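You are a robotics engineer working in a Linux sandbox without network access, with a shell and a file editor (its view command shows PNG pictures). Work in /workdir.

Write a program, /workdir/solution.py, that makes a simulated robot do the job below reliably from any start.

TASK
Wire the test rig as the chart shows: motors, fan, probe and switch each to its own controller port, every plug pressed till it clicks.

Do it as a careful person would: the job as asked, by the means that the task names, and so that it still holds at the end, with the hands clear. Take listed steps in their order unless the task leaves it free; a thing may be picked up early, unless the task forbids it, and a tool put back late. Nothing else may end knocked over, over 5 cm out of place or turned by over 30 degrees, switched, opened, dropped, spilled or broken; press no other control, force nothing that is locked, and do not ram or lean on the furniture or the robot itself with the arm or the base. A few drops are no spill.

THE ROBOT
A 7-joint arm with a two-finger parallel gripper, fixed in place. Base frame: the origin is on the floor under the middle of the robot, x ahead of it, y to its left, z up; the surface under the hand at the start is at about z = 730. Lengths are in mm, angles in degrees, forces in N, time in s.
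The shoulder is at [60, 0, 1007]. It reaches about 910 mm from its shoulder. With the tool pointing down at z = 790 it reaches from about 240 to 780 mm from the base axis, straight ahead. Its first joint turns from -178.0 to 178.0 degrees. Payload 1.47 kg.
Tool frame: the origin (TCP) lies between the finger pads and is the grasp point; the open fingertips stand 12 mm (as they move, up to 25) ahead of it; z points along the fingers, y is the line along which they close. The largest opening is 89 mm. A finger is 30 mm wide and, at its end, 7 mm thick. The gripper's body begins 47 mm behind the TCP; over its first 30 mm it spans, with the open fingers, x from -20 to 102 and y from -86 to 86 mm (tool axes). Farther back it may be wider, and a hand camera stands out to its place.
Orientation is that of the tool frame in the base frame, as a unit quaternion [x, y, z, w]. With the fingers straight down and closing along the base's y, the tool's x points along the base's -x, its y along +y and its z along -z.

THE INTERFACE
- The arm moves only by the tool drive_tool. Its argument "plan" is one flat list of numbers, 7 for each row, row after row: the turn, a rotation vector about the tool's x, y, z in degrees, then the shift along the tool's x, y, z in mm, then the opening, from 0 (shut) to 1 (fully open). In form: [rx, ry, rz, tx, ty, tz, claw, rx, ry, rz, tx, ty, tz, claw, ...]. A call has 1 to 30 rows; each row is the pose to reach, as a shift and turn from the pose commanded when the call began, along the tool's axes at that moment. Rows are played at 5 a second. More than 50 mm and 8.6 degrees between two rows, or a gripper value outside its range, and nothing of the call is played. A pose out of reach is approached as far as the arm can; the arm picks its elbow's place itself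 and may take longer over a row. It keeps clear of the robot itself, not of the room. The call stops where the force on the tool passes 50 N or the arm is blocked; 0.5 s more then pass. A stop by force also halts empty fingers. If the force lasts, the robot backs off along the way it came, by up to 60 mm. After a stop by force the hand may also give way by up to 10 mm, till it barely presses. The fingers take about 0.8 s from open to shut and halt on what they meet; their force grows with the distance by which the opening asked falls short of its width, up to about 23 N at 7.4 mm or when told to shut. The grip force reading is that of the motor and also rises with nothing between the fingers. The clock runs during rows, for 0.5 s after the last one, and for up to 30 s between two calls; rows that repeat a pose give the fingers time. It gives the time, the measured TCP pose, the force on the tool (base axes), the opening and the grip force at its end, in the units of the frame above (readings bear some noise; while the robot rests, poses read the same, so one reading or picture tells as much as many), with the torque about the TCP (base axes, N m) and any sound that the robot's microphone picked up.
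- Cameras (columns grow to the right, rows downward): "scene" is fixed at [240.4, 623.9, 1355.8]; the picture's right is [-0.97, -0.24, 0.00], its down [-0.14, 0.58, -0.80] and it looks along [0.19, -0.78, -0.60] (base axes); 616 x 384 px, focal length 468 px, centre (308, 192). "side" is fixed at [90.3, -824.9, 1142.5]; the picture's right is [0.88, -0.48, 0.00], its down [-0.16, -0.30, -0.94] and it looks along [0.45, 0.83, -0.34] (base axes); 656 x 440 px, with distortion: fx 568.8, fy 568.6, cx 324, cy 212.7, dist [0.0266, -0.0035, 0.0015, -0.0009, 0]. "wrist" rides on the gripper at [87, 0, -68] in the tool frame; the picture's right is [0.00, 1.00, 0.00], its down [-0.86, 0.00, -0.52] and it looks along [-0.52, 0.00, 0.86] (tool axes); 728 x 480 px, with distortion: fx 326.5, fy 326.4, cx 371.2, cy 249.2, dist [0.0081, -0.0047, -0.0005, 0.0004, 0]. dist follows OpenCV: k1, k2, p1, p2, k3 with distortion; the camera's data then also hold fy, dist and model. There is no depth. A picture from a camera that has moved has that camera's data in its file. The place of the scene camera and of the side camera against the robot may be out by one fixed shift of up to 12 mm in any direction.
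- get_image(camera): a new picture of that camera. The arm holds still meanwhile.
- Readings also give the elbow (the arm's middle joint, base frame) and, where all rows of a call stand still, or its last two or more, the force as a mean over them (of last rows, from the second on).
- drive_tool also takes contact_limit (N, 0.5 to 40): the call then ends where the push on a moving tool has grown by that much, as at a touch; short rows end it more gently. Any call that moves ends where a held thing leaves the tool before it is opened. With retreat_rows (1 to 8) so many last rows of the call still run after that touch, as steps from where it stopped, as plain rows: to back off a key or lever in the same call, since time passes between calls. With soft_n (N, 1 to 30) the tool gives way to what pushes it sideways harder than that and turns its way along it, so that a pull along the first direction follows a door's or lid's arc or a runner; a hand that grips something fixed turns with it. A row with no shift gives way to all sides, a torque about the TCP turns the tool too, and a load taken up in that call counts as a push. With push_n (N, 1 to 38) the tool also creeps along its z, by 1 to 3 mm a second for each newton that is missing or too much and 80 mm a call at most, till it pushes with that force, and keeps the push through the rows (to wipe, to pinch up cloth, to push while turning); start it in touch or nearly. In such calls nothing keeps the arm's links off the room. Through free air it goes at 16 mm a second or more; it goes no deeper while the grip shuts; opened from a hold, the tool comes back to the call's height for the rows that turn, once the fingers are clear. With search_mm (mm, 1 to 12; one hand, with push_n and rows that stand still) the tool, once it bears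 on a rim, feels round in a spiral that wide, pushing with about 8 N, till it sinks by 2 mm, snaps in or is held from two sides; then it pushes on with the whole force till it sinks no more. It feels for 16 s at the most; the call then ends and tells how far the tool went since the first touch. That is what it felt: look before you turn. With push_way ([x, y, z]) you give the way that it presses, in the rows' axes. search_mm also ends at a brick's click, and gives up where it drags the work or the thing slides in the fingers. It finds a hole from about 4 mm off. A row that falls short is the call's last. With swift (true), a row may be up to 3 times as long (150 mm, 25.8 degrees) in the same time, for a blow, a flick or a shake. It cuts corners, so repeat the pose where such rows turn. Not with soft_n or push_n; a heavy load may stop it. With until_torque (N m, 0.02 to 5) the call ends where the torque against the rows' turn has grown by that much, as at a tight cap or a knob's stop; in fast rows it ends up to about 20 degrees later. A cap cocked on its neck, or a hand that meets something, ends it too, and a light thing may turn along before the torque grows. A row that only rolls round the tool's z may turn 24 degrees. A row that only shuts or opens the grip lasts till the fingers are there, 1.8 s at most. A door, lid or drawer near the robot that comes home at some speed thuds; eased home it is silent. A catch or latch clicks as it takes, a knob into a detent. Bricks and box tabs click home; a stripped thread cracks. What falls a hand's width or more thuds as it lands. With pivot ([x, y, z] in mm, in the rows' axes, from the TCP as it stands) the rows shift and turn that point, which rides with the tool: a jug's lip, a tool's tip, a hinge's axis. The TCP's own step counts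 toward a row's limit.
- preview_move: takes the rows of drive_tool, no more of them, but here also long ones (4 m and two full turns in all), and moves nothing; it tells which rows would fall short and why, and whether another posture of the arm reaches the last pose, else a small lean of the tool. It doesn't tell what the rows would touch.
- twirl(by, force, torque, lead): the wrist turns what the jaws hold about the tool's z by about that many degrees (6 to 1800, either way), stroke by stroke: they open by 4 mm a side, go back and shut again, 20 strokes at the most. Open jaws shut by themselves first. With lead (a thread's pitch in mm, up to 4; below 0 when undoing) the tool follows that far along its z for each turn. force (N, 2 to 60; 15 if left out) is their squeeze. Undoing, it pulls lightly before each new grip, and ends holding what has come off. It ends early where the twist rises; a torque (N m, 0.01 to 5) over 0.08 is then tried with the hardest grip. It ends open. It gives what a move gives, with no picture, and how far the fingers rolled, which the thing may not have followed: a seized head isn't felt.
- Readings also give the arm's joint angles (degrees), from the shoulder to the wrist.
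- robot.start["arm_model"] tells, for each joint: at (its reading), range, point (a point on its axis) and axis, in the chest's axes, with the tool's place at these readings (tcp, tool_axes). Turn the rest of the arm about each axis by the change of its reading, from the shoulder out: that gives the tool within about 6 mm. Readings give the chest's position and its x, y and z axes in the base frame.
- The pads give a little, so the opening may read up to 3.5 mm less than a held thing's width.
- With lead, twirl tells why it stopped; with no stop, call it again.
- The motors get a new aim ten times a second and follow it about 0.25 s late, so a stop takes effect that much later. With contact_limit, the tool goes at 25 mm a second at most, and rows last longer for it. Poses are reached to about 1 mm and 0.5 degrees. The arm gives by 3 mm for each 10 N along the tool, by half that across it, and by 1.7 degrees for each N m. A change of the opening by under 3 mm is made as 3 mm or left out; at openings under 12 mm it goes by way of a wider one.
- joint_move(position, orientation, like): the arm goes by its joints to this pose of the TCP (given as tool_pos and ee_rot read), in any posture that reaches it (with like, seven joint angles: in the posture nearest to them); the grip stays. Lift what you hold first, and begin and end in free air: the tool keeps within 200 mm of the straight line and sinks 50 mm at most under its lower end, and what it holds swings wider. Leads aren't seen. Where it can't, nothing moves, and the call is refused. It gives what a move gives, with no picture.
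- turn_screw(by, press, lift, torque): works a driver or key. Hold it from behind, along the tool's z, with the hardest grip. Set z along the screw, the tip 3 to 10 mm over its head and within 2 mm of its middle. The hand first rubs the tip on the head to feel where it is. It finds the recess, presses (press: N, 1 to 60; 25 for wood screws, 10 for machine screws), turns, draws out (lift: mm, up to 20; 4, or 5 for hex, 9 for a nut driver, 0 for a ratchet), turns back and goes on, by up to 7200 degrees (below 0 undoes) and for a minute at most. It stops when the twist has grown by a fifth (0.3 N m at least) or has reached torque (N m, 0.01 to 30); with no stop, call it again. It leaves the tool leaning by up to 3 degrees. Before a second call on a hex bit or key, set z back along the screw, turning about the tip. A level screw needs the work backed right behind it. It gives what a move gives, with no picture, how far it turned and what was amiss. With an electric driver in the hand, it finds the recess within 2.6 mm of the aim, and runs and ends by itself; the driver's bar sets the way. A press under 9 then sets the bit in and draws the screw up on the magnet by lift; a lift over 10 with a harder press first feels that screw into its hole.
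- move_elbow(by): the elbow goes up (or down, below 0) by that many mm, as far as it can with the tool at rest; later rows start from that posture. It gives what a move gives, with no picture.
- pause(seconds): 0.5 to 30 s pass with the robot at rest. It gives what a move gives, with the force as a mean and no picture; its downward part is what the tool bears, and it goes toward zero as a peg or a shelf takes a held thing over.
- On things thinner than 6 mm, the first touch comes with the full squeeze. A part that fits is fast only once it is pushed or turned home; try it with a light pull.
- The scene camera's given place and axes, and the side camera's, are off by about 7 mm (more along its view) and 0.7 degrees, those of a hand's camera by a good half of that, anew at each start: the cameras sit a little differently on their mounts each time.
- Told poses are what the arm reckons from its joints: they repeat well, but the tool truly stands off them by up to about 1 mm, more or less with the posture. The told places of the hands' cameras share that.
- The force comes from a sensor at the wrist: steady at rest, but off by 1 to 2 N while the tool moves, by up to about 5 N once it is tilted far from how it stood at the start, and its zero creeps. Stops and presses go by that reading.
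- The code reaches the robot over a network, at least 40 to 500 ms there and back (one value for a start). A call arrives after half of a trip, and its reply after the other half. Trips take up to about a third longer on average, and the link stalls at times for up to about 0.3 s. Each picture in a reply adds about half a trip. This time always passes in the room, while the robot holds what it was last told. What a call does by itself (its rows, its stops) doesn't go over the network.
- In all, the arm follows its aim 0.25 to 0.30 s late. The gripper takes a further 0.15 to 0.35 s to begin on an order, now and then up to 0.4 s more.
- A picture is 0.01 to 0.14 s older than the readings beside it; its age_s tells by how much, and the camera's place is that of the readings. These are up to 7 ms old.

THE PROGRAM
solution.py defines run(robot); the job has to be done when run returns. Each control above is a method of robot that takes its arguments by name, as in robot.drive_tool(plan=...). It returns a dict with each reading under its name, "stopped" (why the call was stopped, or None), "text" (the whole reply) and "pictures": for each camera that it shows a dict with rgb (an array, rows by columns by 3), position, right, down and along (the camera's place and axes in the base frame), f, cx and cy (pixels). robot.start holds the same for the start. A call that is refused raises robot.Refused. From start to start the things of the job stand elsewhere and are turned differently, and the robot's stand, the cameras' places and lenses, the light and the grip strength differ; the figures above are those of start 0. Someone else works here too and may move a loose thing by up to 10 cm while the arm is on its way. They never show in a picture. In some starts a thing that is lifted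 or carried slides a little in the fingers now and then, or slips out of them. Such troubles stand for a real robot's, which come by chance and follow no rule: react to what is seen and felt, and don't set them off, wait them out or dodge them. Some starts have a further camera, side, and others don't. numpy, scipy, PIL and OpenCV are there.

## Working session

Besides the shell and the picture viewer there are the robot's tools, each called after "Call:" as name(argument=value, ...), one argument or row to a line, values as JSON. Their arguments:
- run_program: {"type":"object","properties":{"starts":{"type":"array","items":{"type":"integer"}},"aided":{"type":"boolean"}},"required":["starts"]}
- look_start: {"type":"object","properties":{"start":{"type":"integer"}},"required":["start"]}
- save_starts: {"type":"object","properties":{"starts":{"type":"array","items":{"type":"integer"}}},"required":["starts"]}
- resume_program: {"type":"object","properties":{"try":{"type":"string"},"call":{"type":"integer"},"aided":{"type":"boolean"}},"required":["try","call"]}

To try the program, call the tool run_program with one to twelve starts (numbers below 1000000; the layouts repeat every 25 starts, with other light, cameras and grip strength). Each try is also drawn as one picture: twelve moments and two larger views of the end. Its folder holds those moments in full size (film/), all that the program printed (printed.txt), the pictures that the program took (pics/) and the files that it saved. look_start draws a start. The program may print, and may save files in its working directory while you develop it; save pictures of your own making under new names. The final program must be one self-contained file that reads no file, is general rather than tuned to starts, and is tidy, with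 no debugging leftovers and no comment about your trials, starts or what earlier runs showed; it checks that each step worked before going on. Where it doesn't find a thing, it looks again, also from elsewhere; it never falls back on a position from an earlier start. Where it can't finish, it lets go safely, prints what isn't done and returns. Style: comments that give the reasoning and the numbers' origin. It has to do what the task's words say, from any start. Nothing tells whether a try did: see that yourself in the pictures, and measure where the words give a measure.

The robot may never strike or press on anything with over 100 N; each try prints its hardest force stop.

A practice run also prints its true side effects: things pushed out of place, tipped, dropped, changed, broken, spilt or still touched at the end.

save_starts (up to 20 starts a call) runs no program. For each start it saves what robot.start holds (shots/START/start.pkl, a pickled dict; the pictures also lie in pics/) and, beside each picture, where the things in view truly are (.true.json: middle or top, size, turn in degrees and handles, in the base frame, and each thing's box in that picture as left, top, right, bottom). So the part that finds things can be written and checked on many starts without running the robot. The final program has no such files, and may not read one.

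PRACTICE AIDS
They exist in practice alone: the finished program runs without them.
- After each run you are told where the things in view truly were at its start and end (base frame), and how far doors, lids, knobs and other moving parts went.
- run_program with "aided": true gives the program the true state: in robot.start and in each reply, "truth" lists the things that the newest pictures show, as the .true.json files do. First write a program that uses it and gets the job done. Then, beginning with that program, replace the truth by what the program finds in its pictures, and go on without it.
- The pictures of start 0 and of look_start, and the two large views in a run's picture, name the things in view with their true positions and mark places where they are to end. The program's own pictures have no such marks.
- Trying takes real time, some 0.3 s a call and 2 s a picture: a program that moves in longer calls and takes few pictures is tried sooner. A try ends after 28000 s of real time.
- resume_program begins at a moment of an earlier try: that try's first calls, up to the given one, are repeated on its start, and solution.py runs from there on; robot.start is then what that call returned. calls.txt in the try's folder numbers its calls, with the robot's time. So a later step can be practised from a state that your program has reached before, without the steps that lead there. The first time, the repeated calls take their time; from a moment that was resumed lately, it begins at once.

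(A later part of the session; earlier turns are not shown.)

```bash
cd /workdir; cat src/p7_job.py
```

```text
# ---------------------------------------------------------------- the job

NEUTRAL = vec(0, -20, 0, 125, 0, 55, 0)     # hand high over the bench's front, every joint free

# Rig-frame target, distance, yaw and lean of the views that calibrate the camera:
# two far apart for its turn, three from around for its shift.
CALIBRATION = [((60, 190, 5), 340, 0, 28), ((60, -190, 5), 340, 0, 28), ((40, 0, 25), 270, -80, 5),
               ((40, 0, 25), 270, 80, 5), ((40, 0, 25), 270, 160, -10)]

# Rig-frame target, distance and lean of the views that cover the leads' reach.
OVERVIEW = [((-20, -20, 5), 400, 19), ((100, -230, 5), 390, 32), ((100, 200, 5), 390, 32),
            ((-135, 140, 5), 320, 12), ((-135, -180, 5), 320, 12)]

# For a plug that those do not show: nearer views, row by row.
SEARCH = [((x, y, 5), 330 if x > -100 and abs(y) < 250 else 270, 19)
          for x, way in ((-190, 1), (-60, -1), (90, 1)) for y in (-300, -130, 40, 210)[::way]]

# Rig-frame target and lean of the views that tell empty sockets from full ones. Seen
# aslant, a plug hides the rim behind it, so a black one cannot pass for a mouth.
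RECOUNT = [((x, y, 40), lean) for x, lean in ((0, 2), (122, 36), (0, 36)) for y in (-60, 60)]

# Along the row of ports, so that one side of each port is still free. The probe and
# the fan come before the ports in front of them, over which the camera has to hang.
ORDER = ["height probe", "end switch", "cooling fan", "extruder motor", "gantry motor", "bed motor"]
ATTEMPTS = 12       # steps and tries for one plug
LIFTS = 6           # moves to undo a weave; four leads make six pairs
PATIENCE = 4000.0   # s; twelve plugs take about half of that
FRONT = -240.0      # in the rig's frame, 30 mm short of the bench's edge
NEAR = 60.0         # a move this short leaves the curl in a cable as it is
TAUT = 393.0        # from a socket to the middle of the lead's other plug; 400 pulls with 1 N
RAISED = -11.0      # dip; a plug whose nose stands up more cannot be pressed flat in the fingers
SNAG = 6.5          # N; the tilted hand reads up to 4.5 by itself, and a plug pulls out at 10


def holding(arm):
    """Whether the shut fingers have something between them; a cable reads 2 to 3 mm."""
    return arm.claw == 0 and arm.opening > 1


class Job:
    def __init__(self, robot):
        self.arm = Arm(robot)
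        self.kinematics = self.arm.kinematics
        self.rig, self.mount, self.gain = None, np.zeros(6), np.ones(3)
        self.filled = []        # sockets whose plug has clicked
        self.views, self.plugs, self.cables, self.room = [], [], None, None
        self.stale = True       # whether those need a new look
        self.rest = []          # black plugs that are not of the lead in hand
        self.spots = []         # where the plug in hand has been laid so far
        self.lifted = []        # plugs that have been lifted out of a weave, as they lay

    # ------------------------------------------------------------ moving and looking

    def sweep_gap(self, a, b):
        """Least margin of the hand, the elbow and the robot's own foot on the way
        between two postures, unless that at an end is as small."""
        gaps = []
        for t in np.linspace(0, 1, 12):
            p, R, points, _ = self.kinematics.forward(a + (b - a) * t)
            over = headroom(self.rig, p, R) if self.rig else p[2] - BENCH_Z - 180
            gaps.append(min(over, points[3, 2] - BENCH_Z - 200, np.hypot(*p[:2]) - 200))
        return min(gaps) - min(gaps[0], gaps[-1], 0)

    def routes(self, goal):
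        """Ways to a posture, the simplest first."""
        def raised(q, by):
            p, R = self.kinematics.forward(q)[:2]
            return (self.kinematics.follow([(p + by * UP, R)], q) or [q])[0]

        yield [goal]
        for by in (120, 220):
            a, b = raised(self.arm.q, by), raised(goal, by)
            # With the upper arm upright, the elbow changes sides without the hand dipping.
            upright = (a + b) / 2 * vec(1, 0, 1, 0, 1, 0, 1) + vec(0, -10, 0, 120, 0, 60, 0)
            for vias in ([b], [a], [upright], [NEUTRAL], [a, b], [NEUTRAL, b], [a, NEUTRAL],
                         [a, upright, b], [a, NEUTRAL, b]):
                yield vias + [goal]

    def travel(self, goal):
        """The empty hand to a posture, high enough over everything."""
        best = (-np.inf, None)
        for route in self.routes(goal):
            gap = min(self.sweep_gap(a, b) for a, b in zip([self.arm.q] + route, route))
            if gap > best[0]:
                best = (gap, route)
            if gap > -8:
                break
        log("travel", len(best[1]), round(best[0]))  #dev
        for q in best[1]:
            self.arm.swing(q)

    def view(self):
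        return View(self.arm.picture(), self.mount, self.gain)

    def look(self, target, distance, yaw=0, lean=19):
        """A view of the target, with another lean if need be; None if out of reach."""
        for change in (0, -12, 12, -24):
            chain = self.kinematics.postures([view_pose(target, distance, yaw, lean + change)], self.arm.q)[0]
            if chain:
                self.travel(chain[0])
                return self.view()
        return None

    def shut(self):
        """Shut fingers catch no cable on the way; but they must not shut on one, or on a plug."""
        for _ in range(3):
            self.arm.grip(0)
            if not holding(self.arm):
                return
            log("NOT EMPTY")  #dev
            self.arm.grip(self.arm.opening + 10)
            self.rise(self.arm.p[2] + 60)

    def survey(self):
        """Find the rig, and calibrate the hand camera on it."""
        self.shut()
        for x, y, distance in ((560, 0, 400), (480, 120, 430), (480, -120, 430), (660, 0, 400)):
            view = self.look(vec(x, y, BENCH_Z), distance)
            rig = view and find_rig(view)
            if rig:
                views = [self.look(rig.world(target), distance, rig.yaw + yaw, lean)
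                         for target, distance, yaw, lean in CALIBRATION]
                rig, mount, share = calibrate([view] + [v for v in views if v], rig)
                log("rig", rig.origin, rig.yaw, mount, share)  #dev
                if share > 0.6:
                    self.rig, self.mount, self.gain = rig, mount, white_balance(view, rig)
                    return
        raise Trouble("the rig was not found")

    def pulled_out(self):
        """How many of the plugs that count as home have been heard to pop out again."""
        return max(0, len(self.filled) - self.arm.sounds.count("snap") + self.arm.sounds.count("pop"))

    def recount(self):
        """Find the sockets that have lost their plug. A cable can pass for a mouth in one view, but not in two."""
        rig = self.rig
        views = [self.look(rig.world(target), 340, rig.yaw, lean) for target, lean in RECOUNT]
        votes = {socket: sum(mouth_shows(view, rig, socket) for view in views if view) for socket in self.filled}
        log("RECOUNT", votes)  #dev
        for socket in sorted(votes, key=votes.get, reverse=True)[:self.pulled_out()]:
            if votes[socket] > 1:
                self.filled.remove(socket)

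    def overview(self, misses=0):
        """Find the loose plugs. Each time that one was missed, look harder and from other places."""
        rig = self.rig
        self.shut()
        if self.pulled_out():
            self.recount()
            misses = max(misses, 1)
        aside = 45 * heading(137 * misses) * (misses > 1)
        views = [self.look(rig.world(target) + aside, distance, rig.yaw, lean)
                 for target, distance, lean in (SEARCH if misses else OVERVIEW)]
        self.views = views = [view for view in views if view]
        xs, ys = rig.plan_axes()
        level = BENCH_Z + BODY_HEIGHT + 30 * (misses % 3 == 2)
        self.plugs = find_plugs(views, rig, self.filled, xs[:-110], ys, level, everywhere=misses > 0)
        self.cables, self.room = bench_maps(views, rig)
        self.stale = False
        log("SEEN", misses, "".join(sorted(plug.colour[2] for plug in self.plugs)), len(self.filled))  #dev
        for plug in self.plugs: log("  plug", plug, self.rig.local(plug.middle), plug.views)  #dev

    def inspect(self, plug):
        """The plug as three near views show it, and those views; the hand keeps above the cables."""
        self.shut()
        yaw, distance = bearing(plug.p) / 2, 250 if self.rig.support(plug.middle) == BENCH_Z else 320
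        views = [self.look(plug.middle + plug_axes(yaw) @ aside, distance, yaw)
                 for aside in ((-45, 55, 0), (-45, -55, 0), (35, 0, 0))]
        views = [view for view in views if view]
        xs, ys = (c + np.arange(-130, 130.0) for c in plug.p[:2])
        near = find_plugs(views, self.rig, self.filled, xs, ys, plug.p[2] + BODY_HEIGHT / 2)
        near = [found for found in near if not is_among(found, self.others(plug))]
        self.plugs = self.others(plug) + near
        found = min((found for found in near if found.colour == plug.colour),
                    key=lambda found: np.linalg.norm(found.middle - plug.middle), default=None)
        if found is None:
            raise Trouble(f"the {plug.colour} plug does not show from near")
        log("  INSPECT", found, self.rig.local(found.middle), found.views, "moved", found.middle - plug.middle)  #dev
        return found, views

    def approach(self, plug, posture, pose, height):
        """Come down to so high over the plug's grasp pose, and return how it lies now:
        someone may have moved it, and the hand may push its cable on the way."""
        arm = self.arm
        arm.grip(GRASP_OPENING)
        self.travel(posture)
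        found = refind_plug(self.view(), plug)
        if found is None:
            raise Trouble(f"the {plug.colour} plug is no longer where it was")
        p, R = pose(found)
        for over, step in ((60, 20), (height, 5)):
            if not arm.move(p + over * UP, R, step=step, contact_limit=8):
                raise Awkward(f"something is in the hand's way over the {plug.colour} plug")
        return refind_plug(self.view(), found) or found

    def others(self, plug):
        return [other for other in self.plugs if not is_among(other, [plug])]

    def boxes(self, plug):
        return obstacles(self.rig, self.filled, self.others(plug))

    # ------------------------------------------------------------ planning

    def carries(self, pick, grip, socket):
        """For each way in which the gripped plug can enter the socket: the camera's
        side, and the poses from over the pick to the seat."""
        for facing in grip.facings():
            seat = grip.seat_pose(self.rig, socket, facing)
            if clearance(self.rig, *seat, obstacles(self.rig, self.filled), grip.width) > -1:
                # To a port the way is free; to a device it leads over the arched leads.
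                top = seat[0][2] + 75 if is_port(socket) else BENCH_Z + 240
                yield facing, [*carry_poses(pick, seat, top), seat]

    def route(self, plug, socket):
        """The posture over the plug from which it can be picked as it lies and brought
        to the socket, or None."""
        grip = Grip(heel_range(socket)[1], plug.on_side)
        pick = pick_pose(self.rig, plug, grip.behind)
        # A plug that rests on its nose has its back 0.25 mm higher for each degree.
        afloat = lift_of(self.rig, plug) >= 5.5 + 0.25 * max(plug.dip, 0)
        on_controller = self.rig.support(plug.middle) > BENCH_Z + PLATE_TOP
        if afloat or on_controller or abs(plug.dip) > 36 or clearance(self.rig, *pick, self.boxes(plug)) < 0:
            return None
        options = [self.kinematics.postures([(pick[0] + 110 * UP, pick[1]), pick, *poses], self.arm.q, key=1)
                   for _, poses in self.carries(pick, grip, socket)]
        chain = min(options, key=lambda option: option[1], default=[None])[0]
        return chain and chain[0]

    def free_spots(self, plug, socket, anchor):
        """Places on bare bench from which the plug can be picked, with its cable trailing
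        back: to the anchor, if its other end is plugged in."""
        rig, options = self.rig, []
        behind = rig.world(anchor) if anchor else plug.point(-200, 0, 0)
        empty = [port[1] for _, port, _ in WIRING.values() if port not in self.filled]
        for x, y in np.mgrid[-230:-69:20, -350:276:25].reshape(2, -1).T:
            p = rig.world((x, y, BODY_HEIGHT / 2))
            reach, way, line = np.hypot(*(p - behind)[:2]), np.linalg.norm(p - plug.p), bearing(p - behind)
            # A place that has been tried is not tried again soon.
            cost = sum(max(0, 3 - np.linalg.norm(p - tried) / 30) for tried in self.spots)
            if way < NEAR and self.spots:
                # Laid out once and still askew, it has a curled cable; it is turned where it lies.
                cost, line = 0.3 * len(self.spots) + way / 60, line + wrap(plug.yaw - bearing(plug.p - behind))
                bends = [(bend, abs(bend) / 60) for bend in range(-80, 81, 20) if bend or way > 30]
            elif way > 30 and ((250 < reach < 345) if anchor else (200 < reach < 450)):
                # The cable keeps the bend that it gets at the port, so it should not lean over empty ones.
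                cost += way / 150 if anchor is None else (
                    abs(reach - 315) / 40 + way / 500 + any((port - anchor[1]) * (y - anchor[1]) > 0 for port in empty))
                bends = [(bend, abs(bend) / 25) for bend in range(-45, 46, 15)]
            else:
                continue
            for bend, effort in bends:
                spot = Plug(plug.colour, p, plug_axes(line + bend))
                # The wrist bends most for a plug that heads toward the robot.
                strain = 1.5 * np.cos(np.radians(spot.yaw - bearing(p))) ** 2
                options.append((cost + effort + self.crowding(spot) + strain, bend, spot))
        options.sort(key=lambda option: option[0])
        # Let go, a plug turns by some 15 degrees, and its cable takes back up to 0.6 of a
        # bend. One on its side may stay so or fall flat.
        rolls = (0, 90) if plug.on_side else (0,)
        for play in (15, 0):
            for _, bend, spot in options[:100]:
                turns = (min(0, -0.6 * bend) - play, max(0, -0.6 * bend) + play) if play else (0,)
                if all(self.route(Plug(None, spot.p, plug_axes(spot.yaw + by, 0, roll)), socket) is not None
                       for roll in rolls[:1 + bool(play)] for by in turns):
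                    yield spot

    def crowding(self, spot):
        """0 if there is bare bench for the fingers around a plug that lies so."""
        room = on_plan(self.room, self.rig, np.array([spot.point(-5, 0, 0), spot.point(-22, 0, 0)]))
        return max(0, 28 - room.min()) / 4

    def is_folded(self, plug):
        return self.rig.local(plug.p)[0] > -100 and twin_of(plug, self.others(plug)) is not None
< truncated lines 276-467 >
...outh. Swung nose down and put back, the plug
        # may have its cable bent the other way; the next look chooses between the two ends afresh.
        raised = plug.dip < RAISED
        poses = poses[:5] if raised else poses
        arm.shift(45 * UP, step=12)
        passed = arm.pass_through(poses, SNAG)
        if arm.opening < 8:
            raise Trouble(f"the {plug.colour} plug slipped from the fingers")
        snagged = len(passed) < len(poses) - 1
        if snagged: log("SNAG", arm.force)  #dev
        if snagged or raised or not self.insert(grip, socket, facing):
            self.rise(passed[-1][0][2])
            if arm.opening > 8:
                arm.pass_through([*passed[::-1], pick])
                arm.move(pick[0] + UP, pick[1], step=5, contact_limit=4)
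            raise (Snag if snagged else Trouble if raised else Awkward)(f"the {plug.colour} plug did not go in")
        log("SEATED", socket, facing)  #dev
        self.filled.append(socket)
        self.stale = True
        arm.grip(grip.width + 10)
        self.rise(BENCH_Z + 250)

    def rise(self, height):
        """Up out of the cables, gently: a plug pulls out at 10 N."""
        arm = self.arm
        away = bearing(-arm.R[:, 0])
        for k in range(8):
            if arm.p[2] < height - 5:
                arm.move(vec(*arm.p[:2], height), step=10, contact_limit=5)
            if arm.p[2] > height - 20:
                return
            log("HOOKED" if arm.stopped else "SHORT", arm.p, arm.force)  #dev
            if arm.stopped:
                # The hand has hooked a cable; it slips out from under it, first away from the camera's side.
                arm.shift(-5 * UP)
                arm.shift(30 * heading(away + (0, 90, -90, -90, 90, 180, 180, 0)[k]), step=10, contact_limit=5)
            else:
                # The wrist is straight and has lost a freedom; it bends as the hand turns upright.
                arm.shift(20 * UP, 28 * np.cross(UP, arm.R[:, 2]), step=10, contact_limit=5)

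    def let_go(self):
        """Set down whatever the fingers hold, and get clear."""
        arm = self.arm
        if holding(arm):
            gap = clearance(self.rig, arm.p, arm.R, obstacles(self.rig, self.filled), arm.opening)
            if gap > 8:
                arm.shift((4 - gap) * UP, step=10, contact_limit=3)
        if arm.claw == 0:
            arm.grip(arm.opening + 9)
        self.rise(BENCH_Z + (250 if self.rig.local(arm.p)[0] > -60 else 130))

    # ------------------------------------------------------------ lead by lead

    def drawback(self, plug, partners, socket):
        """For the choice of the end that goes first. The other end keeps its bearing from the
        port and comes to rest up to 310 mm away, which may be past the bench's edge. From
        nearer than 270 it is pushed about, and may roll or climb the rig."""
        if self.is_folded(plug):
            return abs(self.rig.local(plug.p)[1]) / 30      # the inner plug draws the lead open
        cost = (is_hemmed(plug, self.cables, self.rig) or self.route(plug, socket) is None) + 3.0 * (plug.dip < RAISED)
        for x, y, _ in (self.rig.local(other.p) - socket for other in partners if other is not plug):
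            reach = np.hypot(x, y)
            cost += max((270 - reach) / 50, (reach - 330) / 150, 0) + 3 * (310 * x / reach < FRONT)
        return cost

    def shift(self, plug, socket, anchor, failures):
        """Move a plug that cannot be plugged in as it lies. Returns about how it lies then, if that is known."""
        if anchor or not self.is_folded(plug):
            return self.lay_out(plug, self.free_spots(plug, socket, anchor), anchor, failures)
        self.lay_out(plug, self.spots_across(plug), None, failures)
        self.stale, self.spots = True, []
        return None

    def connect(self, socket, choose, anchor):
        """Put one of the plugs that choose offers into the socket. anchor is the socket
        that holds the lead's other end, or None."""
        plug, tried, picks, misses, self.spots = None, [], 0, 0, []

        def failures(plug):
            """How often it has been handled and still lies as it did."""
            return sum(np.linalg.norm(plug.p - was.p) < 15 and abs(wrap(plug.yaw - was.yaw)) < 20
                       and abs(plug.dip - was.dip) < 12 for was in tried)

        for _ in range(ATTEMPTS):
            if socket in self.filled or misses > 4 or self.arm.time > PATIENCE:
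                break
            try:
                if plug is None:
                    if self.stale:
                        self.overview(misses)
                    plugs = choose(misses)
                    if not plugs:
                        raise Trouble("a plug was not seen")
                    plug = min(plugs, key=lambda plug: 2 * failures(plug) + (
                        len(plugs) > 1 and self.drawback(plug, [] if anchor else plugs, socket)))
                plug, views = self.inspect(plug)
                folded = anchor is None and self.is_folded(plug)
                hemmed = failures(plug) < 2 and is_hemmed(plug, bench_maps(views, self.rig)[0], self.rig)
                if hemmed: log("HEMMED")  #dev
                # Beside the rig a lead lies under the arches of those that are wired, and would lift them.
                beneath = anchor and self.rig.local(plug.middle)[0] > -40
                raised = anchor and plug.dip < RAISED
                # A pick may fail by chance; after two, or one snag, the plug is moved.
                posture = None if folded or hemmed or beneath or raised or picks > 1 else self.route(plug, socket)
                if posture is None:
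                    moved = self.shift(plug, socket, anchor, max(0, failures(plug) - picks))
                    tried.append(plug)
                    plug, picks = moved, 0
                else:
                    log("PICK", plug, self.rig.local(plug.middle), socket)  #dev
                    picks += 1
                    self.plug_in(plug, socket, posture)
            except Trouble as trouble:
                log("TROUBLE", trouble)  #dev
                tried += [plug] if plug else []
                picks += isinstance(trouble, Snag)
                # An awkward plug is still about where it was; after anything else, look afresh.
                if not isinstance(trouble, Awkward) or failures(plug) > 3:
                    misses += plug is None or failures(plug) > 1
                    plug, picks, self.stale = None, 0, True
                self.let_go()
            except Exception:  #dev
                import traceback; log("BUG", traceback.format_exc()); print(traceback.format_exc()[-400:])  #dev
                plug, self.stale = None, True; self.let_go()  #dev
        if socket not in self.filled:
            raise Trouble(f"no plug could be brought home in the socket at {socket}")

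    def loose(self, colour):
        return [plug for plug in self.plugs if plug.colour == colour]

    def ends_in(self, name):
        return sum(socket in self.filled for socket in WIRING[name][1:])

    def black_leads(self):
        """The pairs of loose black plugs that share a cable, and the plugs left over."""
        pairs, odd = [], self.loose("black")
        for partner in (lambda plug: trace(plug, odd, self.cables, self.rig)[0], lambda plug: twin_of(plug, odd)):
            for plug in list(odd):
                other = plug in odd and partner(plug)
                if other:
                    pairs.append([plug, other])
                    odd = [left for left in odd if left not in (plug, other)]
        return pairs, odd

    def on_rig(self, plugs):
        return any(self.rig.support(plug.middle) > BENCH_Z for plug in plugs)

    def stretched_leads(self):
        """The loose leads in front of the rig, one of each colour."""
        leads = {}
        for plug in self.plugs:
            if plug.colour not in leads and not self.is_folded(plug):
                end, track = trace(plug, self.loose(plug.colour), self.cables, self.rig)
                if end:
                    leads[plug.colour] = Lead((plug, end), track)
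        return list(leads.values())

    def ways_apart(self, lead, end, leads, crossed):
        """Spots to which this end of a lead can be lifted so that the weave gets less, each with its
        cost. It swings about a point between the last lead that it lies on and the first over it."""
        plug, line = lead.plugs[end], lead.line[::1 - 2 * end]
        over, under = ([abs(end * len(line) - step) for colour, step in side if colour == lead.colour]
                       for side in zip(*crossed))
        passed = [step for step in over if step < min(under, default=0)]
        if not passed:
            return
        free = (max(passed) + min(under)) // 2
        pairs = [(upper, lower, abs(end * len(line) - step)) for (upper, step), (lower, _) in crossed]
        kept = [(upper, lower) for upper, lower, step in pairs if upper != lead.colour or step > free]
        yaws = bearing(plug.p[:2] - line[free]) + np.arange(-80, 81, 4)
        left = [weave(kept + [(lead.colour, other.colour) for other in leads
                              if other is not lead and other.is_crossed_by(line[free], yaw, free + 20)]) for yaw in yaws]
        # The cable is stiff and will not lie quite straight, so neighbouring directions count too.
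        gains = weave([pair[:2] for pair in pairs]) - gaussian_filter(vec(*left), 2)
        for yaw, gain in zip(yaws, gains):
            p = vec(*line[free], BENCH_Z + BODY_HEIGHT / 2) + (free + 8) * heading(yaw)
            spot, (x, y, _) = Plug(plug.colour, p, plug_axes(yaw)), self.rig.local(p)
            if gain > 0.4 and FRONT < x < -70 and -350 < y < 280:
                tried = sum(is_among(plug, [was]) for was in self.lifted)
                yield 8 * tried - 10 * gain + abs(yaw - yaws.mean()) / 40 + self.crowding(spot) / 2, spot

    def unweave(self, leads, crossed):
        """Where leads lie over one another in a ring, lift one end out of it. False if none will do."""
        ways = [(sorted(self.ways_apart(lead, end, leads, crossed), key=lambda way: way[0]), lead.plugs[end])
                for lead in leads for end in (0, 1)]
        spots, plug = min(ways, key=lambda way: way[0][0][0] if way[0] else np.inf)
        if not spots or len(self.lifted) >= LIFTS:
            return False
        log("UNWEAVE", plug.colour, [round(cost, 1) for cost, _ in spots[:3]])  #dev
        self.lifted.append(plug)
        self.stale = True
        self.lay_out(self.inspect(plug)[0], (spot for _, spot in spots), None, 0)
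        return True

    def topmost(self, due):
        """The first lead, or the one that lies over it, or over that in turn; None if leads had
        to be moved first. Lifted from under another, a lead would carry it onto the rig."""
        leads = self.stretched_leads()
        name, crossed, passed = due[0], crossings(self.views, leads), []
        while True:
            passed.append(WIRING[name][0])
            over = [upper for (upper, _), (lower, _) in crossed if lower == passed[-1]]
            higher = [other for other in due if WIRING[other][0] in over and WIRING[other][0] not in passed]
            if not higher:
                return None if over and self.unweave(leads, crossed) else name
            name = higher[0]

    def wire(self, name):
        colour, port, socket = WIRING[name]
        # Leads of this colour, besides this one, that lie loose.
        alike = sum(WIRING[other][0] == colour and not self.ends_in(other) for other in WIRING if other != name)

        def first_end(_):
            plugs = self.loose(colour)
            if alike:
                pairs, odd = self.black_leads()
                pairs += [odd] if odd and len(pairs) == alike else []
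                # The leads in front go before the coiled ones beside the rig, which need the room.
                plugs = min(pairs, default=[], key=lambda pair: (
                    not self.on_rig(pair), any(map(self.is_folded, pair)), self.rig.local(pair[0].p)[1]))
            self.rest = [plug for plug in self.loose(colour) if plug not in plugs]
            return plugs

        def second_end(misses):
            """The plugs of the other black leads are those that have not moved, or that pair up."""
            plugs = [plug for plug in self.loose(colour) if not (alike and is_among(plug, self.rest))]
            if len(self.loose(colour)) - len(plugs) < 2 * alike:
                pairs, odd = self.black_leads()
                plugs = [plug for plug in plugs if plug in odd and (len(pairs) == alike or misses)]
            return plugs

        if not self.ends_in(name):
            self.connect(port, first_end, None)
            self.overview()
        if self.ends_in(name) == 1:
            anchor, free = (port, socket) if port in self.filled else (socket, port)
            self.connect(free, second_end, anchor)

    def due(self, turns):
        """The leads that can be taken up now, the most urgent first."""
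        # With two black leads half wired, their loose ends could not be told apart.
        begun = [WIRING[name][0] for name in ORDER if self.ends_in(name) == 1]
        due = [name for name in ORDER if turns[name] < 2 and self.ends_in(name) == (WIRING[name][0] in begun)]
        # A lead that has been dragged onto the rig is in the others' way.
        dragged = {name for name in due if self.on_rig(self.loose(WIRING[name][0]))}
        return sorted(due, key=lambda name: (turns[name], -self.ends_in(name), name not in dragged))

    def work(self):
        """Wire lead after lead, and give each that fails a second turn."""
        turns = dict.fromkeys(ORDER, 0)
        for _ in range(2 * len(ORDER) + LIFTS + 2):
            try:
                if self.stale:
                    self.overview()
                due = self.due(turns)
                if not due or self.arm.time > PATIENCE:
                    return
                name = due[0] if self.ends_in(due[0]) else self.topmost(due)
                if name:
                    turns[name] += 1
                    log("WIRE", name, round(self.arm.time))  #dev
                    self.wire(name)
            except Trouble as trouble:
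                log("TROUBLE", trouble)  #dev
                print(f"Trouble: {trouble}.")
                self.stale = True
                self.let_go()


def run(robot):
    job = Job(robot)
    try:
        job.survey()
        job.work()
        job.travel(NEUTRAL)
    except Trouble as trouble:
        print(f"Stopped: {trouble}.")
    for name in ORDER:
        if job.ends_in(name) < 2:
            print(f"Not wired: {name}.")
    if job.pulled_out():
        print("Not fast: a plug was heard to come out of its latch, but no socket shows empty.")
    print(len(job.filled), "".join(s[0] for s in job.arm.sounds), "loose", len(job.plugs))  #dev
```

```bash
cd /workdir; sed -n 276,467p src/p7_job.py
```

```text
    def spots_across(self, plug):
        """For a lead that lies folded beside the rig. Plugged in from there, it would swing
        its other end against the rig; drawn across the front, it opens out on free bench."""
        y, side = (-170, -1) if self.rig.local(plug.p)[1] > 0 else (110, 1)
        places = [self.rig.world((x, y + aside, BODY_HEIGHT / 2)) for x in (-130, -110, -150) for aside in (0, 35, -35)]
        for yaw in (100, 130, 160):     # the wrist may not turn all the way
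            spots = [Plug(plug.colour, p, plug_axes(self.rig.yaw + side * yaw)) for p in places]
            yield from sorted(spots, key=self.crowding)[:4]

    def pinches(self, plug, scatter):
        """The best pinch that leaves the hand room, for the camera at the nose and at the cable."""
        boxes = self.boxes(plug)
        options = pinches(self.rig, plug, boxes, scatter)[:150]
        ways = (options, map(Pinch.flipped, options))
        return [pinch for way in ways for pinch in islice(
            (pinch for pinch in way if clearance(self.rig, pinch.p, pinch.R, boxes, pinch.opening, 1) > -0.5), 1)]

    def lay_poses(self, plug, pinch, spot, anchor):
        """From over the pinch out to the front of the rig, on to over the spot, as far
        out as the lead reaches, and down."""
        x, y, _ = self.rig.local(pinch.p)
        high = max(pinch.p[2] + 25, BENCH_Z + (120 if x > -70 else 80))
        out, end = self.rig.world((-160 if x > -70 else x, y, 0)), spot.middle + pinch.along * spot.axes[:, 0]
        yaw, about = bearing(pinch.R[:, 0]), wrap(spot.yaw - pinch.yaw)
        far, tilt = end, 0
        if anchor and (plug.dip < RAISED or not (self.spots and np.linalg.norm(spot.p - plug.p) < NEAR)):
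            behind = self.rig.world(anchor)
            far = behind + (TAUT + pinch.along) * heading(bearing(end - behind))
            # Pulled with its nose down, a plug loses the bend in its cable that holds the nose up.
            tilt = 25 * np.cos(np.radians(yaw - pinch.yaw)) * (plug.dip < RAISED)
        stations = [((pinch.p + out) / 2, high - TIPS, 0, 0)] if x > -70 else []
        stations += [(out + (end - out) * k / 3, high - TIPS, (k + 1) / 4, tilt * k / 3) for k in range(4)]
        stations += [(far, BENCH_Z + 55, 1, tilt), (end, BENCH_Z, 1, 0)]
        return ([(vec(*pinch.p[:2], z), pinch.R) for z in (pinch.p[2] + 110, pinch.p[2], high)]
                + [from_above(vec(*p[:2], z), yaw + about * turned, dip) for p, z, turned, dip in stations])

    # ------------------------------------------------------------ laying a plug out

    def lay_plan(self, plug, options, spots, anchor):
        """The first spot that one of these pinches can bring the plug to: the spot, the
        pinch and its postures."""
        for spot in islice(spots, 15):
            ways = [(self.lay_poses(plug, pinch, spot, anchor), pinch) for pinch in options]
            plans = [(*self.kinematics.postures(poses, self.arm.q, key=1), pinch) for poses, pinch in ways
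                     if all(np.hypot(*p[:2]) > 215 for p, _ in poses)]      # clear of the robot's foot
            chain, _, pinch = min(plans, key=lambda plan: plan[1], default=(None, None, None))
            if chain:
                return spot, pinch, chain
        raise Awkward(f"found no way to lay the {plug.colour} plug out")

    def lead(self, pose, posture):
        """Straight on with a lead in the fingers, feeling for a snag."""
        arm = self.arm
        arm.move(*pose, step=15, contact_limit=5)
        if arm.touched:
            raise Trouble("a lead has snagged")
        if abs(arm.q - posture).max() > 40 or np.linalg.norm(arm.p - pose[0]) > 10:
            arm.swing(posture)

    def lay_out(self, plug, spots, anchor, failures):
        """Take the plug from above, lay it on one of the spots, and return about how it lies."""
        arm, scatter = self.arm, max(0, 0.7 * failures - 0.4)
        options = self.pinches(plug, scatter)
        if not options:
            raise Trouble(f"the fingers cannot get at the {plug.colour} plug")
        spot, planned, chain = self.lay_plan(plug, options, spots, anchor)
        log("LAY", plug, self.rig.local(plug.middle), "along", planned.along, "op", planned.opening, "->", round(spot.yaw), self.rig.local(spot.middle))  #dev

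        def pinch_at(found):
            if np.linalg.norm(found.p - plug.p) < 1.5:
                return planned
            for pinch in self.pinches(found, scatter):
                if pinch.R[:, 0] @ planned.R[:, 0] > 0.7:
                    return pinch
            raise Awkward(f"the {plug.colour} plug has moved out of the fingers' way")

        self.plugs = self.others(plug)
        found = self.approach(plug, chain[0], lambda found: (pinch_at(found).p, pinch_at(found).R), 35)
        pinch = pinch_at(found)
        arm.grip(pinch.opening)
        arm.move(pinch.p + 18 * UP, pinch.R, step=6, contact_limit=6, hold=1)
        arm.move(pinch.p - UP, pinch.R, step=2, contact_limit=3)
        arm.grip(0)
        log("  pinched along", pinch.along, "op", pinch.opening, "high %.1f" % (arm.p - pinch.p)[2], "width", arm.opening)  #dev
        if not holding(arm) or arm.opening > max(19, pinch.opening - 11):
            raise Awkward(f"the fingers missed the {plug.colour} plug")
        *way, far, place = self.lay_poses(plug, pinch, spot, anchor)[2:]
        self.spots.append(spot.p)
        for pose, posture in zip(way, chain[2:]):
            self.lead(pose, posture)
        if anchor:
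            # The leads keep their bends and spring back into them, unless pulled straight.
            arm.move(*far, step=3, contact_limit=2.5)
            log("  pulled", round(np.hypot(*(arm.p - self.rig.world(anchor))[:2]) - pinch.along), arm.force)  #dev
        if not holding(arm):
            raise Trouble(f"the {plug.colour} plug slipped from the fingers")
        arm.move(place[0] + 25 * UP, place[1], step=12, contact_limit=6)
        arm.move(place[0] + UP, place[1], step=3, contact_limit=3)
        arm.grip(max(GRASP_OPENING, pinch.opening))
        arm.shift(110 * UP, step=20)
        return spot

    # ------------------------------------------------------------ plugging in

    def bed(self, p, R, ground):
        """Press the gripped plug on the ground till the heels are down too. It turns onto
        its face in the fingers at about 12 N, and then slides in them at about 22."""
        arm = self.arm
        arm.move(vec(*p[:2], arm.p[2] + 1), R, step=2, hold=1)
        free = arm.force[2]
        shut = arm.opening  #dev
        for _ in range(14):
            if arm.p[2] < ground + HEEL_GAP + 0.3 or arm.force[2] - free > 32:
                break
            arm.move(vec(*p[:2], arm.p[2] - 1.8), R, hold=1)
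        gap = max(HEEL_GAP, arm.p[2] - ground)
        log("  BED gap %.1f force %.0f open %.1f -> %.1f" % (arm.p[2] - ground, arm.force[2] - free, shut, arm.opening))  #dev
        arm.shift((0.2 * (arm.force[2] - free) + 1) * UP, hold=1)      # the arm gives 0.2 mm per N
        return gap

    def close_on(self, plug, behind, roll):
        """Shut the fingers on the plug, rolled by so much, and leave it flat between level fingers."""
        arm = self.arm
        (p, R), (low, rolled) = (pick_pose(self.rig, plug, behind, by) for by in (0, roll))
        if roll:
            arm.grip(NARROW_OPENING)
        arm.move(low + 6 * UP, rolled, step=5, contact_limit=6)
        arm.move(low - 4 * UP, rolled, step=1.5, contact_limit=3)
        early = arm.p[2] - low[2]
        if early > 1.5:
            raise Awkward(f"something lies under the fingers beside the {plug.colour} plug")
        # A plug that its cable holds askew is gripped higher, which leaves a way to press it flat.
        askew = roll or abs(plug.dip) > 6 or lift_of(self.rig, plug) > 2
        high = max(lift_of(self.rig, plug), 2.5) if askew else 0
        arm.shift((HEEL_GAP + max(0, high - (low - p)[2])) * UP)
        arm.grip(0)
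        log("  grip early %.1f high %.1f roll %.0f open %.1f" % (early, high, roll, arm.opening))  #dev
        gap = self.bed(p, R, p[2] + (-HEEL_GAP if roll else early)) if askew and 8 < arm.opening < 18.5 else HEEL_GAP
        return Grip(behind, arm.opening < (BODY_WIDTH + BODY_HEIGHT) / 2, gap)

    def pick(self, plug, socket, posture):
        """Grip the plug so that it can go into the socket."""
        arm, (least, best, most) = self.arm, heel_range(socket)
        # Level pads jam on a plug that is rolled by 18 to 52 degrees, so they roll with it.
        jams = abs(plug.tipped) > (34 if plug.on_side else 14)
        rolls = ([] if jams else [0]) + [way * np.copysign(16, plug.tipped) for way in (1, -1)]
        plug = self.approach(plug, posture, lambda found: pick_pose(self.rig, found, best), 18)
        for _ in range(5):
            grip = self.close_on(plug, best, rolls[0])
            if abs(arm.opening - grip.width) < 0.8:
                grip = grip.measured(self.view(), 12)
                if grip is None:
                    raise Awkward(f"the {plug.colour} plug does not show between the fingers")
                if least < grip.behind < most:
                    return grip
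                plug = plug.moved((grip.behind - best) * heading(plug.yaw))
            elif BODY_HEIGHT < arm.opening < 18.5 and len(rolls) > 1:
                rolls.pop(0)
            else:
                raise Awkward(f"the fingers did not shut on the {plug.colour} plug's sides")
            arm.grip(NARROW_OPENING)
        raise Awkward(f"got no good grip on the {plug.colour} plug")

    def insert(self, grip, socket, facing):
        """Hover over the socket and take the seat's place from one picture of it and
        the plug, so that the arm's and the camera's errors cancel. True if the plug clicked."""
        arm = self.arm
        p, R = grip.seat_pose(self.rig, socket, facing)
        arm.move(p + 45 * UP, R, step=12, contact_limit=8)
        arm.move(p + (NOSE_LENGTH + 7) * UP, R, step=5, contact_limit=8)
        arm.shift(np.zeros(3), hold=1)      # the pose that goes with the picture is read at rest
        view = self.view()
        grip = grip.measured(view, 6) or grip
        if arm.p[2] > p[2] + NOSE_LENGTH + 15 or grip.behind < heel_range(socket)[0] - 1.5:
            return False        # the way is blocked, or the plug has slid back between the fingers
        p, R = grip.seat_pose(self.rig, socket, facing)
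        return Insertion(arm, p + rig_offset(view, self.rig), R).run()

    def plug_in(self, plug, socket, posture):
        arm = self.arm
        grip = self.pick(plug, socket, posture)
        pick, ways = (arm.p, arm.R), []
        for facing, poses in self.carries(pick, grip, socket):
            chain = self.kinematics.follow(poses, arm.q)
            if chain:
                cost = self.kinematics.strain(np.array(chain)).max() + abs(chain[-1] - arm.q).max() / 200
                ways.append((cost, facing, poses))
        if not ways:
            raise Awkward(f"the {plug.colour} plug cannot reach its socket in this grip")
        _, facing, poses = min(ways)
        # A raised nose would miss the mouth. Swung nose down and put back, the plug
```

```bash
cd /workdir; sed -n 80,190p runs/039_start20/log.txt | cut -c1-170; ls runs/039_start20/film
```

```text
   t78 [227.1 254.2 809.8] F [ 0.  -0.2  0.3] op 14.0 q [ 49 -14   8 162   4  32 -26]  
   t81 [276.2 261.8 809.5] F [-0.2 -0.2  0. ] op 14.0 q [ 44  -7   6 155   2  32 -19]  
   t83 [324.8 271.1 809.8] F [-0.5  0.   0.2] op 14.0 q [ 41   0   5 147   0  34 -10]  
   t86 [372.4 279.5 810.9] F [-0.3 -0.1 -0.2] op 14.0 q [ 39   6   3 139  -1  35   0]  
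   t88 [372.6 279.6 779.5] F [0.1 0.  0.3] op 14.0 q [ 39  11   3 140  -1  30   1]  
   t91 [373.2 280.1 758.3] F [0.  0.2 0.9] op 14.0 q [ 39  14   3 139  -2  26   1]  stopped in row 8: the force on the tool changed by
   t93 [373.1 280.1 758.3] F [-0.2  0.1  0.4] op 30.1 q [ 39  14   3 139  -2  26   1]  
   t95 [372.9 279.2 868.3] F [-0.4 -0.1  0.2] op 30.1 q [ 38  -1   4 136   0  45  -1]  
   t97 [373.2 279.4 868.4] F [-0.2  0.   0.2] op 0.0 q [ 38  -1   4 136   0  45  -1]  
travel 1 0
   t99 [255.5 298.4 891.9] F [-0.1  0.   0.1] op 0.0 q [ 69 -25  -8 158 -28  36  65]  
PIC 17
travel 1 44
   t101 [291.2 194.  892.6] F [-0.2  0.1  0.5] op 0.0 q [ 68 -46 -28 169 -43  44  56]  
PIC 18
travel 1 45
   t103 [349.3 272.1 892.6] F [ 0.  -0.3  0.2] op 0.0 q [ 83 -21 -38 152 -40  34  58]  
PIC 19
  INSPECT <red [374.8 280.1 735.3] y45 d4 r-3 s0.93> [-74.2 245.1   5.3] 3 moved [1.7 0.5 0.3]
LAY <red [374.8 280.1 735.3] y45 d4 r-3 s0.93> [-74.2 245.1   5.3] along 0 op 30 -> -80 [-131.4 -317.1    5. ]
   t112 [349.2 271.8 892.6] F [-0.1 -0.4  0.1] op 30.1 q [ 83 -21 -38 152 -40  34  58]  
travel 1 0
   t114 [374.9 279.8 868.8] F [ 0.1 -0.1  0.5] op 30.1 q [ 29  -1  12 136   0  45  -3]  
PIC 20
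  refind <red [374.6 280.1 735.3] y45 d4 r0 s0.84> [-0.1  0.1  0.1]
   t117 [374.5 280.3 818.7] F [-0.2 -0.1  0.3] op 30.1 q [ 29   5  12 138  -2  37  -2]  
   t119 [375.2 280.5 793.6] F [0.3 0.3 0.4] op 30.1 q [ 30   9  12 139  -3  32  -1]  
PIC 21
  refind <red [374.7 280.4 735.5] y45 d5 r-0 s0.84> [0.3 0.2 0.2]
   t122 [374.9 279.7 776.8] F [ 0.1 -0.1  0.4] op 30.1 q [ 30  12  11 139  -4  30   0]  
   t124 [375.  280.4 757.7] F [-0.1 -0.2  0.1] op 30.1 q [ 30  15  11 139  -6  26   1]  
   t127 [374.1 280.6 757.8] F [-0.3  0.   0.1] op 14.0 q [ 30  15  11 139  -6  26   1]  
  pinched along 0 op 30 high -1.0 width 14.0
   t130 [374.9 280.1 810.9] F [-0.3  0.1  0. ] op 14.0 q [ 29   6  12 138  -2  35  -2]  
   t131 [375.  279.9 809.1] F [-0.1  0.   0.4] op 14.0 q [ 31   7  10 139  -2  35  29]  
   t140 [355.5  93.1 810.8] F [-0.2  0.2  0. ] op 14.0 q [ 18 -13  -1 161   0  32  35]  
   t148 [335.9 -95.  810.9] F [ 0.  -0.1 -0.1] op 14.0 q [ -5 -17 -15 164  -8  34  36]  
   t156 [ 317.3 -282.1  810. ] F [-0.3  0.2 -0.1] op 14.0 q [-18   0 -29 146   0  34  32]  
   t158 [ 316.7 -282.4  779.7] F [-0.2 -0.1  0. ] op 14.0 q [-19   6 -28 147   6  28  28]  
   t161 [ 318.  -282.2  757.5] F [-0.3  0.2  0.4] op 14.0 q [-20  10 -26 147  12  24  23]  stopped in row 8: the force on the tool changed by
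   t163 [ 318.  -282.2  757.5] F [-0.2  0.2  0.1] op 30.1 q [-20  10 -26 147  12  24  23]  
   t165 [ 318.1 -281.7  868.1] F [ 0.1 -0.2  0.1] op 30.1 q [-19  -9 -28 144  -6  44  37] thud, thud 
   t167 [ 318.2 -281.4  867.7] F [-0.3  0.   0.1] op 0.0 q [-19  -9 -28 144  -6  44  37]  
travel 1 38
   t169 [ 239.3 -192.4  892. ] F [0.  0.  0.3] op 0.0 q [-18 -70 -46 174 -44  55  -1]  
PIC 22
travel 1 45
   t171 [ 199.4 -295.7  892.5] F [0.1 0.1 0.3] op 0.0 q [-14 -58 -62 160 -48  50 -15]  
PIC 23
travel 1 45
   t173 [ 294.2 -272.8  892.6] F [ 0.   0.  -0.1] op 0.0 q [  5 -49 -63 157 -51  43   4]  
PIC 24
TROUBLE the red plug does not show from near
   t176 [ 294.  -272.8  892.5] F [ 0.   0.  -0.2] op 10.1 q [  5 -49 -63 157 -51  43   4]  
   t178 [ 294.  -272.8  892.5] F [0.  0.1 0. ] op 0.0 q [  5 -49 -63 157 -51  43   4]  
travel 1 4
   t180 [ 368.5   15.4 1042.2] F [0.  0.1 0.1] op 0.0 q [ 32 -55 -20 150 -24  66  25]  
PIC 25
travel 1 12
   t183 [ 423.1 -194.8 1011.3] F [0.  0.1 0.4] op 0.0 q [-23 -31 -11 149  19  36 -46]  
PIC 26
travel 1 7
   t186 [ 423.5  235.6 1011.6] F [ 0.   0.1 -0.2] op 0.0 q [ 44 -25  -4 143 -34  42  62]  
PIC 27
travel 1 9
   t188 [281.9 175.  968.2] F [0.1 0.1 0.1] op 0.0 q [ 50 -48  -5 158 -14  62  52]  
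PIC 28
travel 1 37
   t191 [ 281.6 -145.4  968. ] F [0.1 0.  0.2] op 0.0 q [  7 -66 -36 158 -31  72  -6]  
PIC 29
SEEN 0 aaaaaalluu 0
  plug <yellow [ 301.  -158.1  733.8] y-94 d1 r-4 s0.95> [-147.8 -193.1    3.8] 2
  plug <black [ 293.  -214.8  733.1] y-89 d1 r-3 s0.92> [-155.9 -249.9    3.1] 2
  plug <black [ 470.2 -248.9  734.5] y178 d-1 r2 s1.00> [  21.3 -283.9    4.5] 2
  plug <black [ 471.4 -205.1  734.4] y179 d1 r2 s0.99> [  22.6 -240.1    4.4] 2
  plug <black [489.1 246.  734.8] y-176 d1 r-2 s1.00> [ 40.1 211.    4.8] 2
  plug <black [285.7 207.4 735.2] y92 d2 r2 s0.98> [-163.3  172.4    5.2] 3
  plug <black [486.2 289.7 734.9] y-177 d1 r-1 s0.97> [ 37.2 254.7   4.9] 2
  plug <blue [ 388.5 -204.5  733.3] y-85 d1 r1 s0.95> [ -60.3 -239.5    3.3] 2
  plug <blue [356.9 216.7 734.8] y94 d2 r2 s1.00> [-92.1 181.6   4.8] 2
  plug <yellow [321.6 263.5 735.4] y88 d2 r1 s0.99> [-127.4  228.5    5.4] 2
TROUBLE a plug was not seen
   t198 [ 281.9 -145.1  968.1] F [0.  0.  0.3] op 10.1 q [  7 -66 -36 158 -31  72  -6]  
   t200 [ 282.  -145.1  968.1] F [0.1 0.  0.2] op 0.0 q [  7 -66 -36 158 -31  72  -6]  
travel 1 51
   t203 [ 198.7 -265.2  912.5] F [0.  0.1 0.3] op 0.0 q [-69 -36  -5 161  20  51 -84]  
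PIC 30
travel 1 51
refused [-24.5 -68.4  -7.3 171.9  -3.8  70.1 -26.4]
   t206 [ 239.9 -167.3  923.4] F [-0.2 -0.1  0.3] op 0.0 q [-81 -56  25 164  36  71 -80]  
   t208 [236.2 -94.9 921.2] F [-0.3  0.2  0.3] op 0.0 q [-73 -80  33 169  39  86 -67]  
PIC 31
travel 1 46
   t213 [236.6  75.3 921. ] F [-0.1  0.1  0.1] op 0.0 q [ 20 -72   6 173   4  73  21]  
PIC 32
travel 1 48
   t216 [198.6 245.3 912.4] F [ 0.  -0.2  0.1] op 0.0 q [ 69 -41   4 164 -20  53  84]  
PIC 33
travel 1 38
   t218 [329.4 245.5 972.2] F [-0.3  0.2  0.2] op 0.0 q [ 60 -31  -9 148 -25  53  65]  
PIC 34
travel 1 39
   t220 [328.7  75.1 971.8] F [-0.2  0.2  0. ] op 0.0 q [ 50 -63 -24 162 -36  65  47]  
PIC 35
travel 1 37
   t222 [328.4 -95.1 972.1] F [ 0.   0.  -0.1] op 0.0 q [ 15 -66 -33 162 -32  62   6]  
PIC 36
travel 1 35
   t225 [ 328.3 -265.   912.2] F [-0.2  0.   0.1] op 0.0 q [-54 -21   3 152  25  40 -69]  
PIC 37
travel 1 51
00_0s.png
01_20s.png
02_58s.png
03_77s.png
04_97s.png
05_119s.png
06_156s.png
07_186s.png
08_225s.png
09_277s.png
10_364s.png
11_422s.png
```

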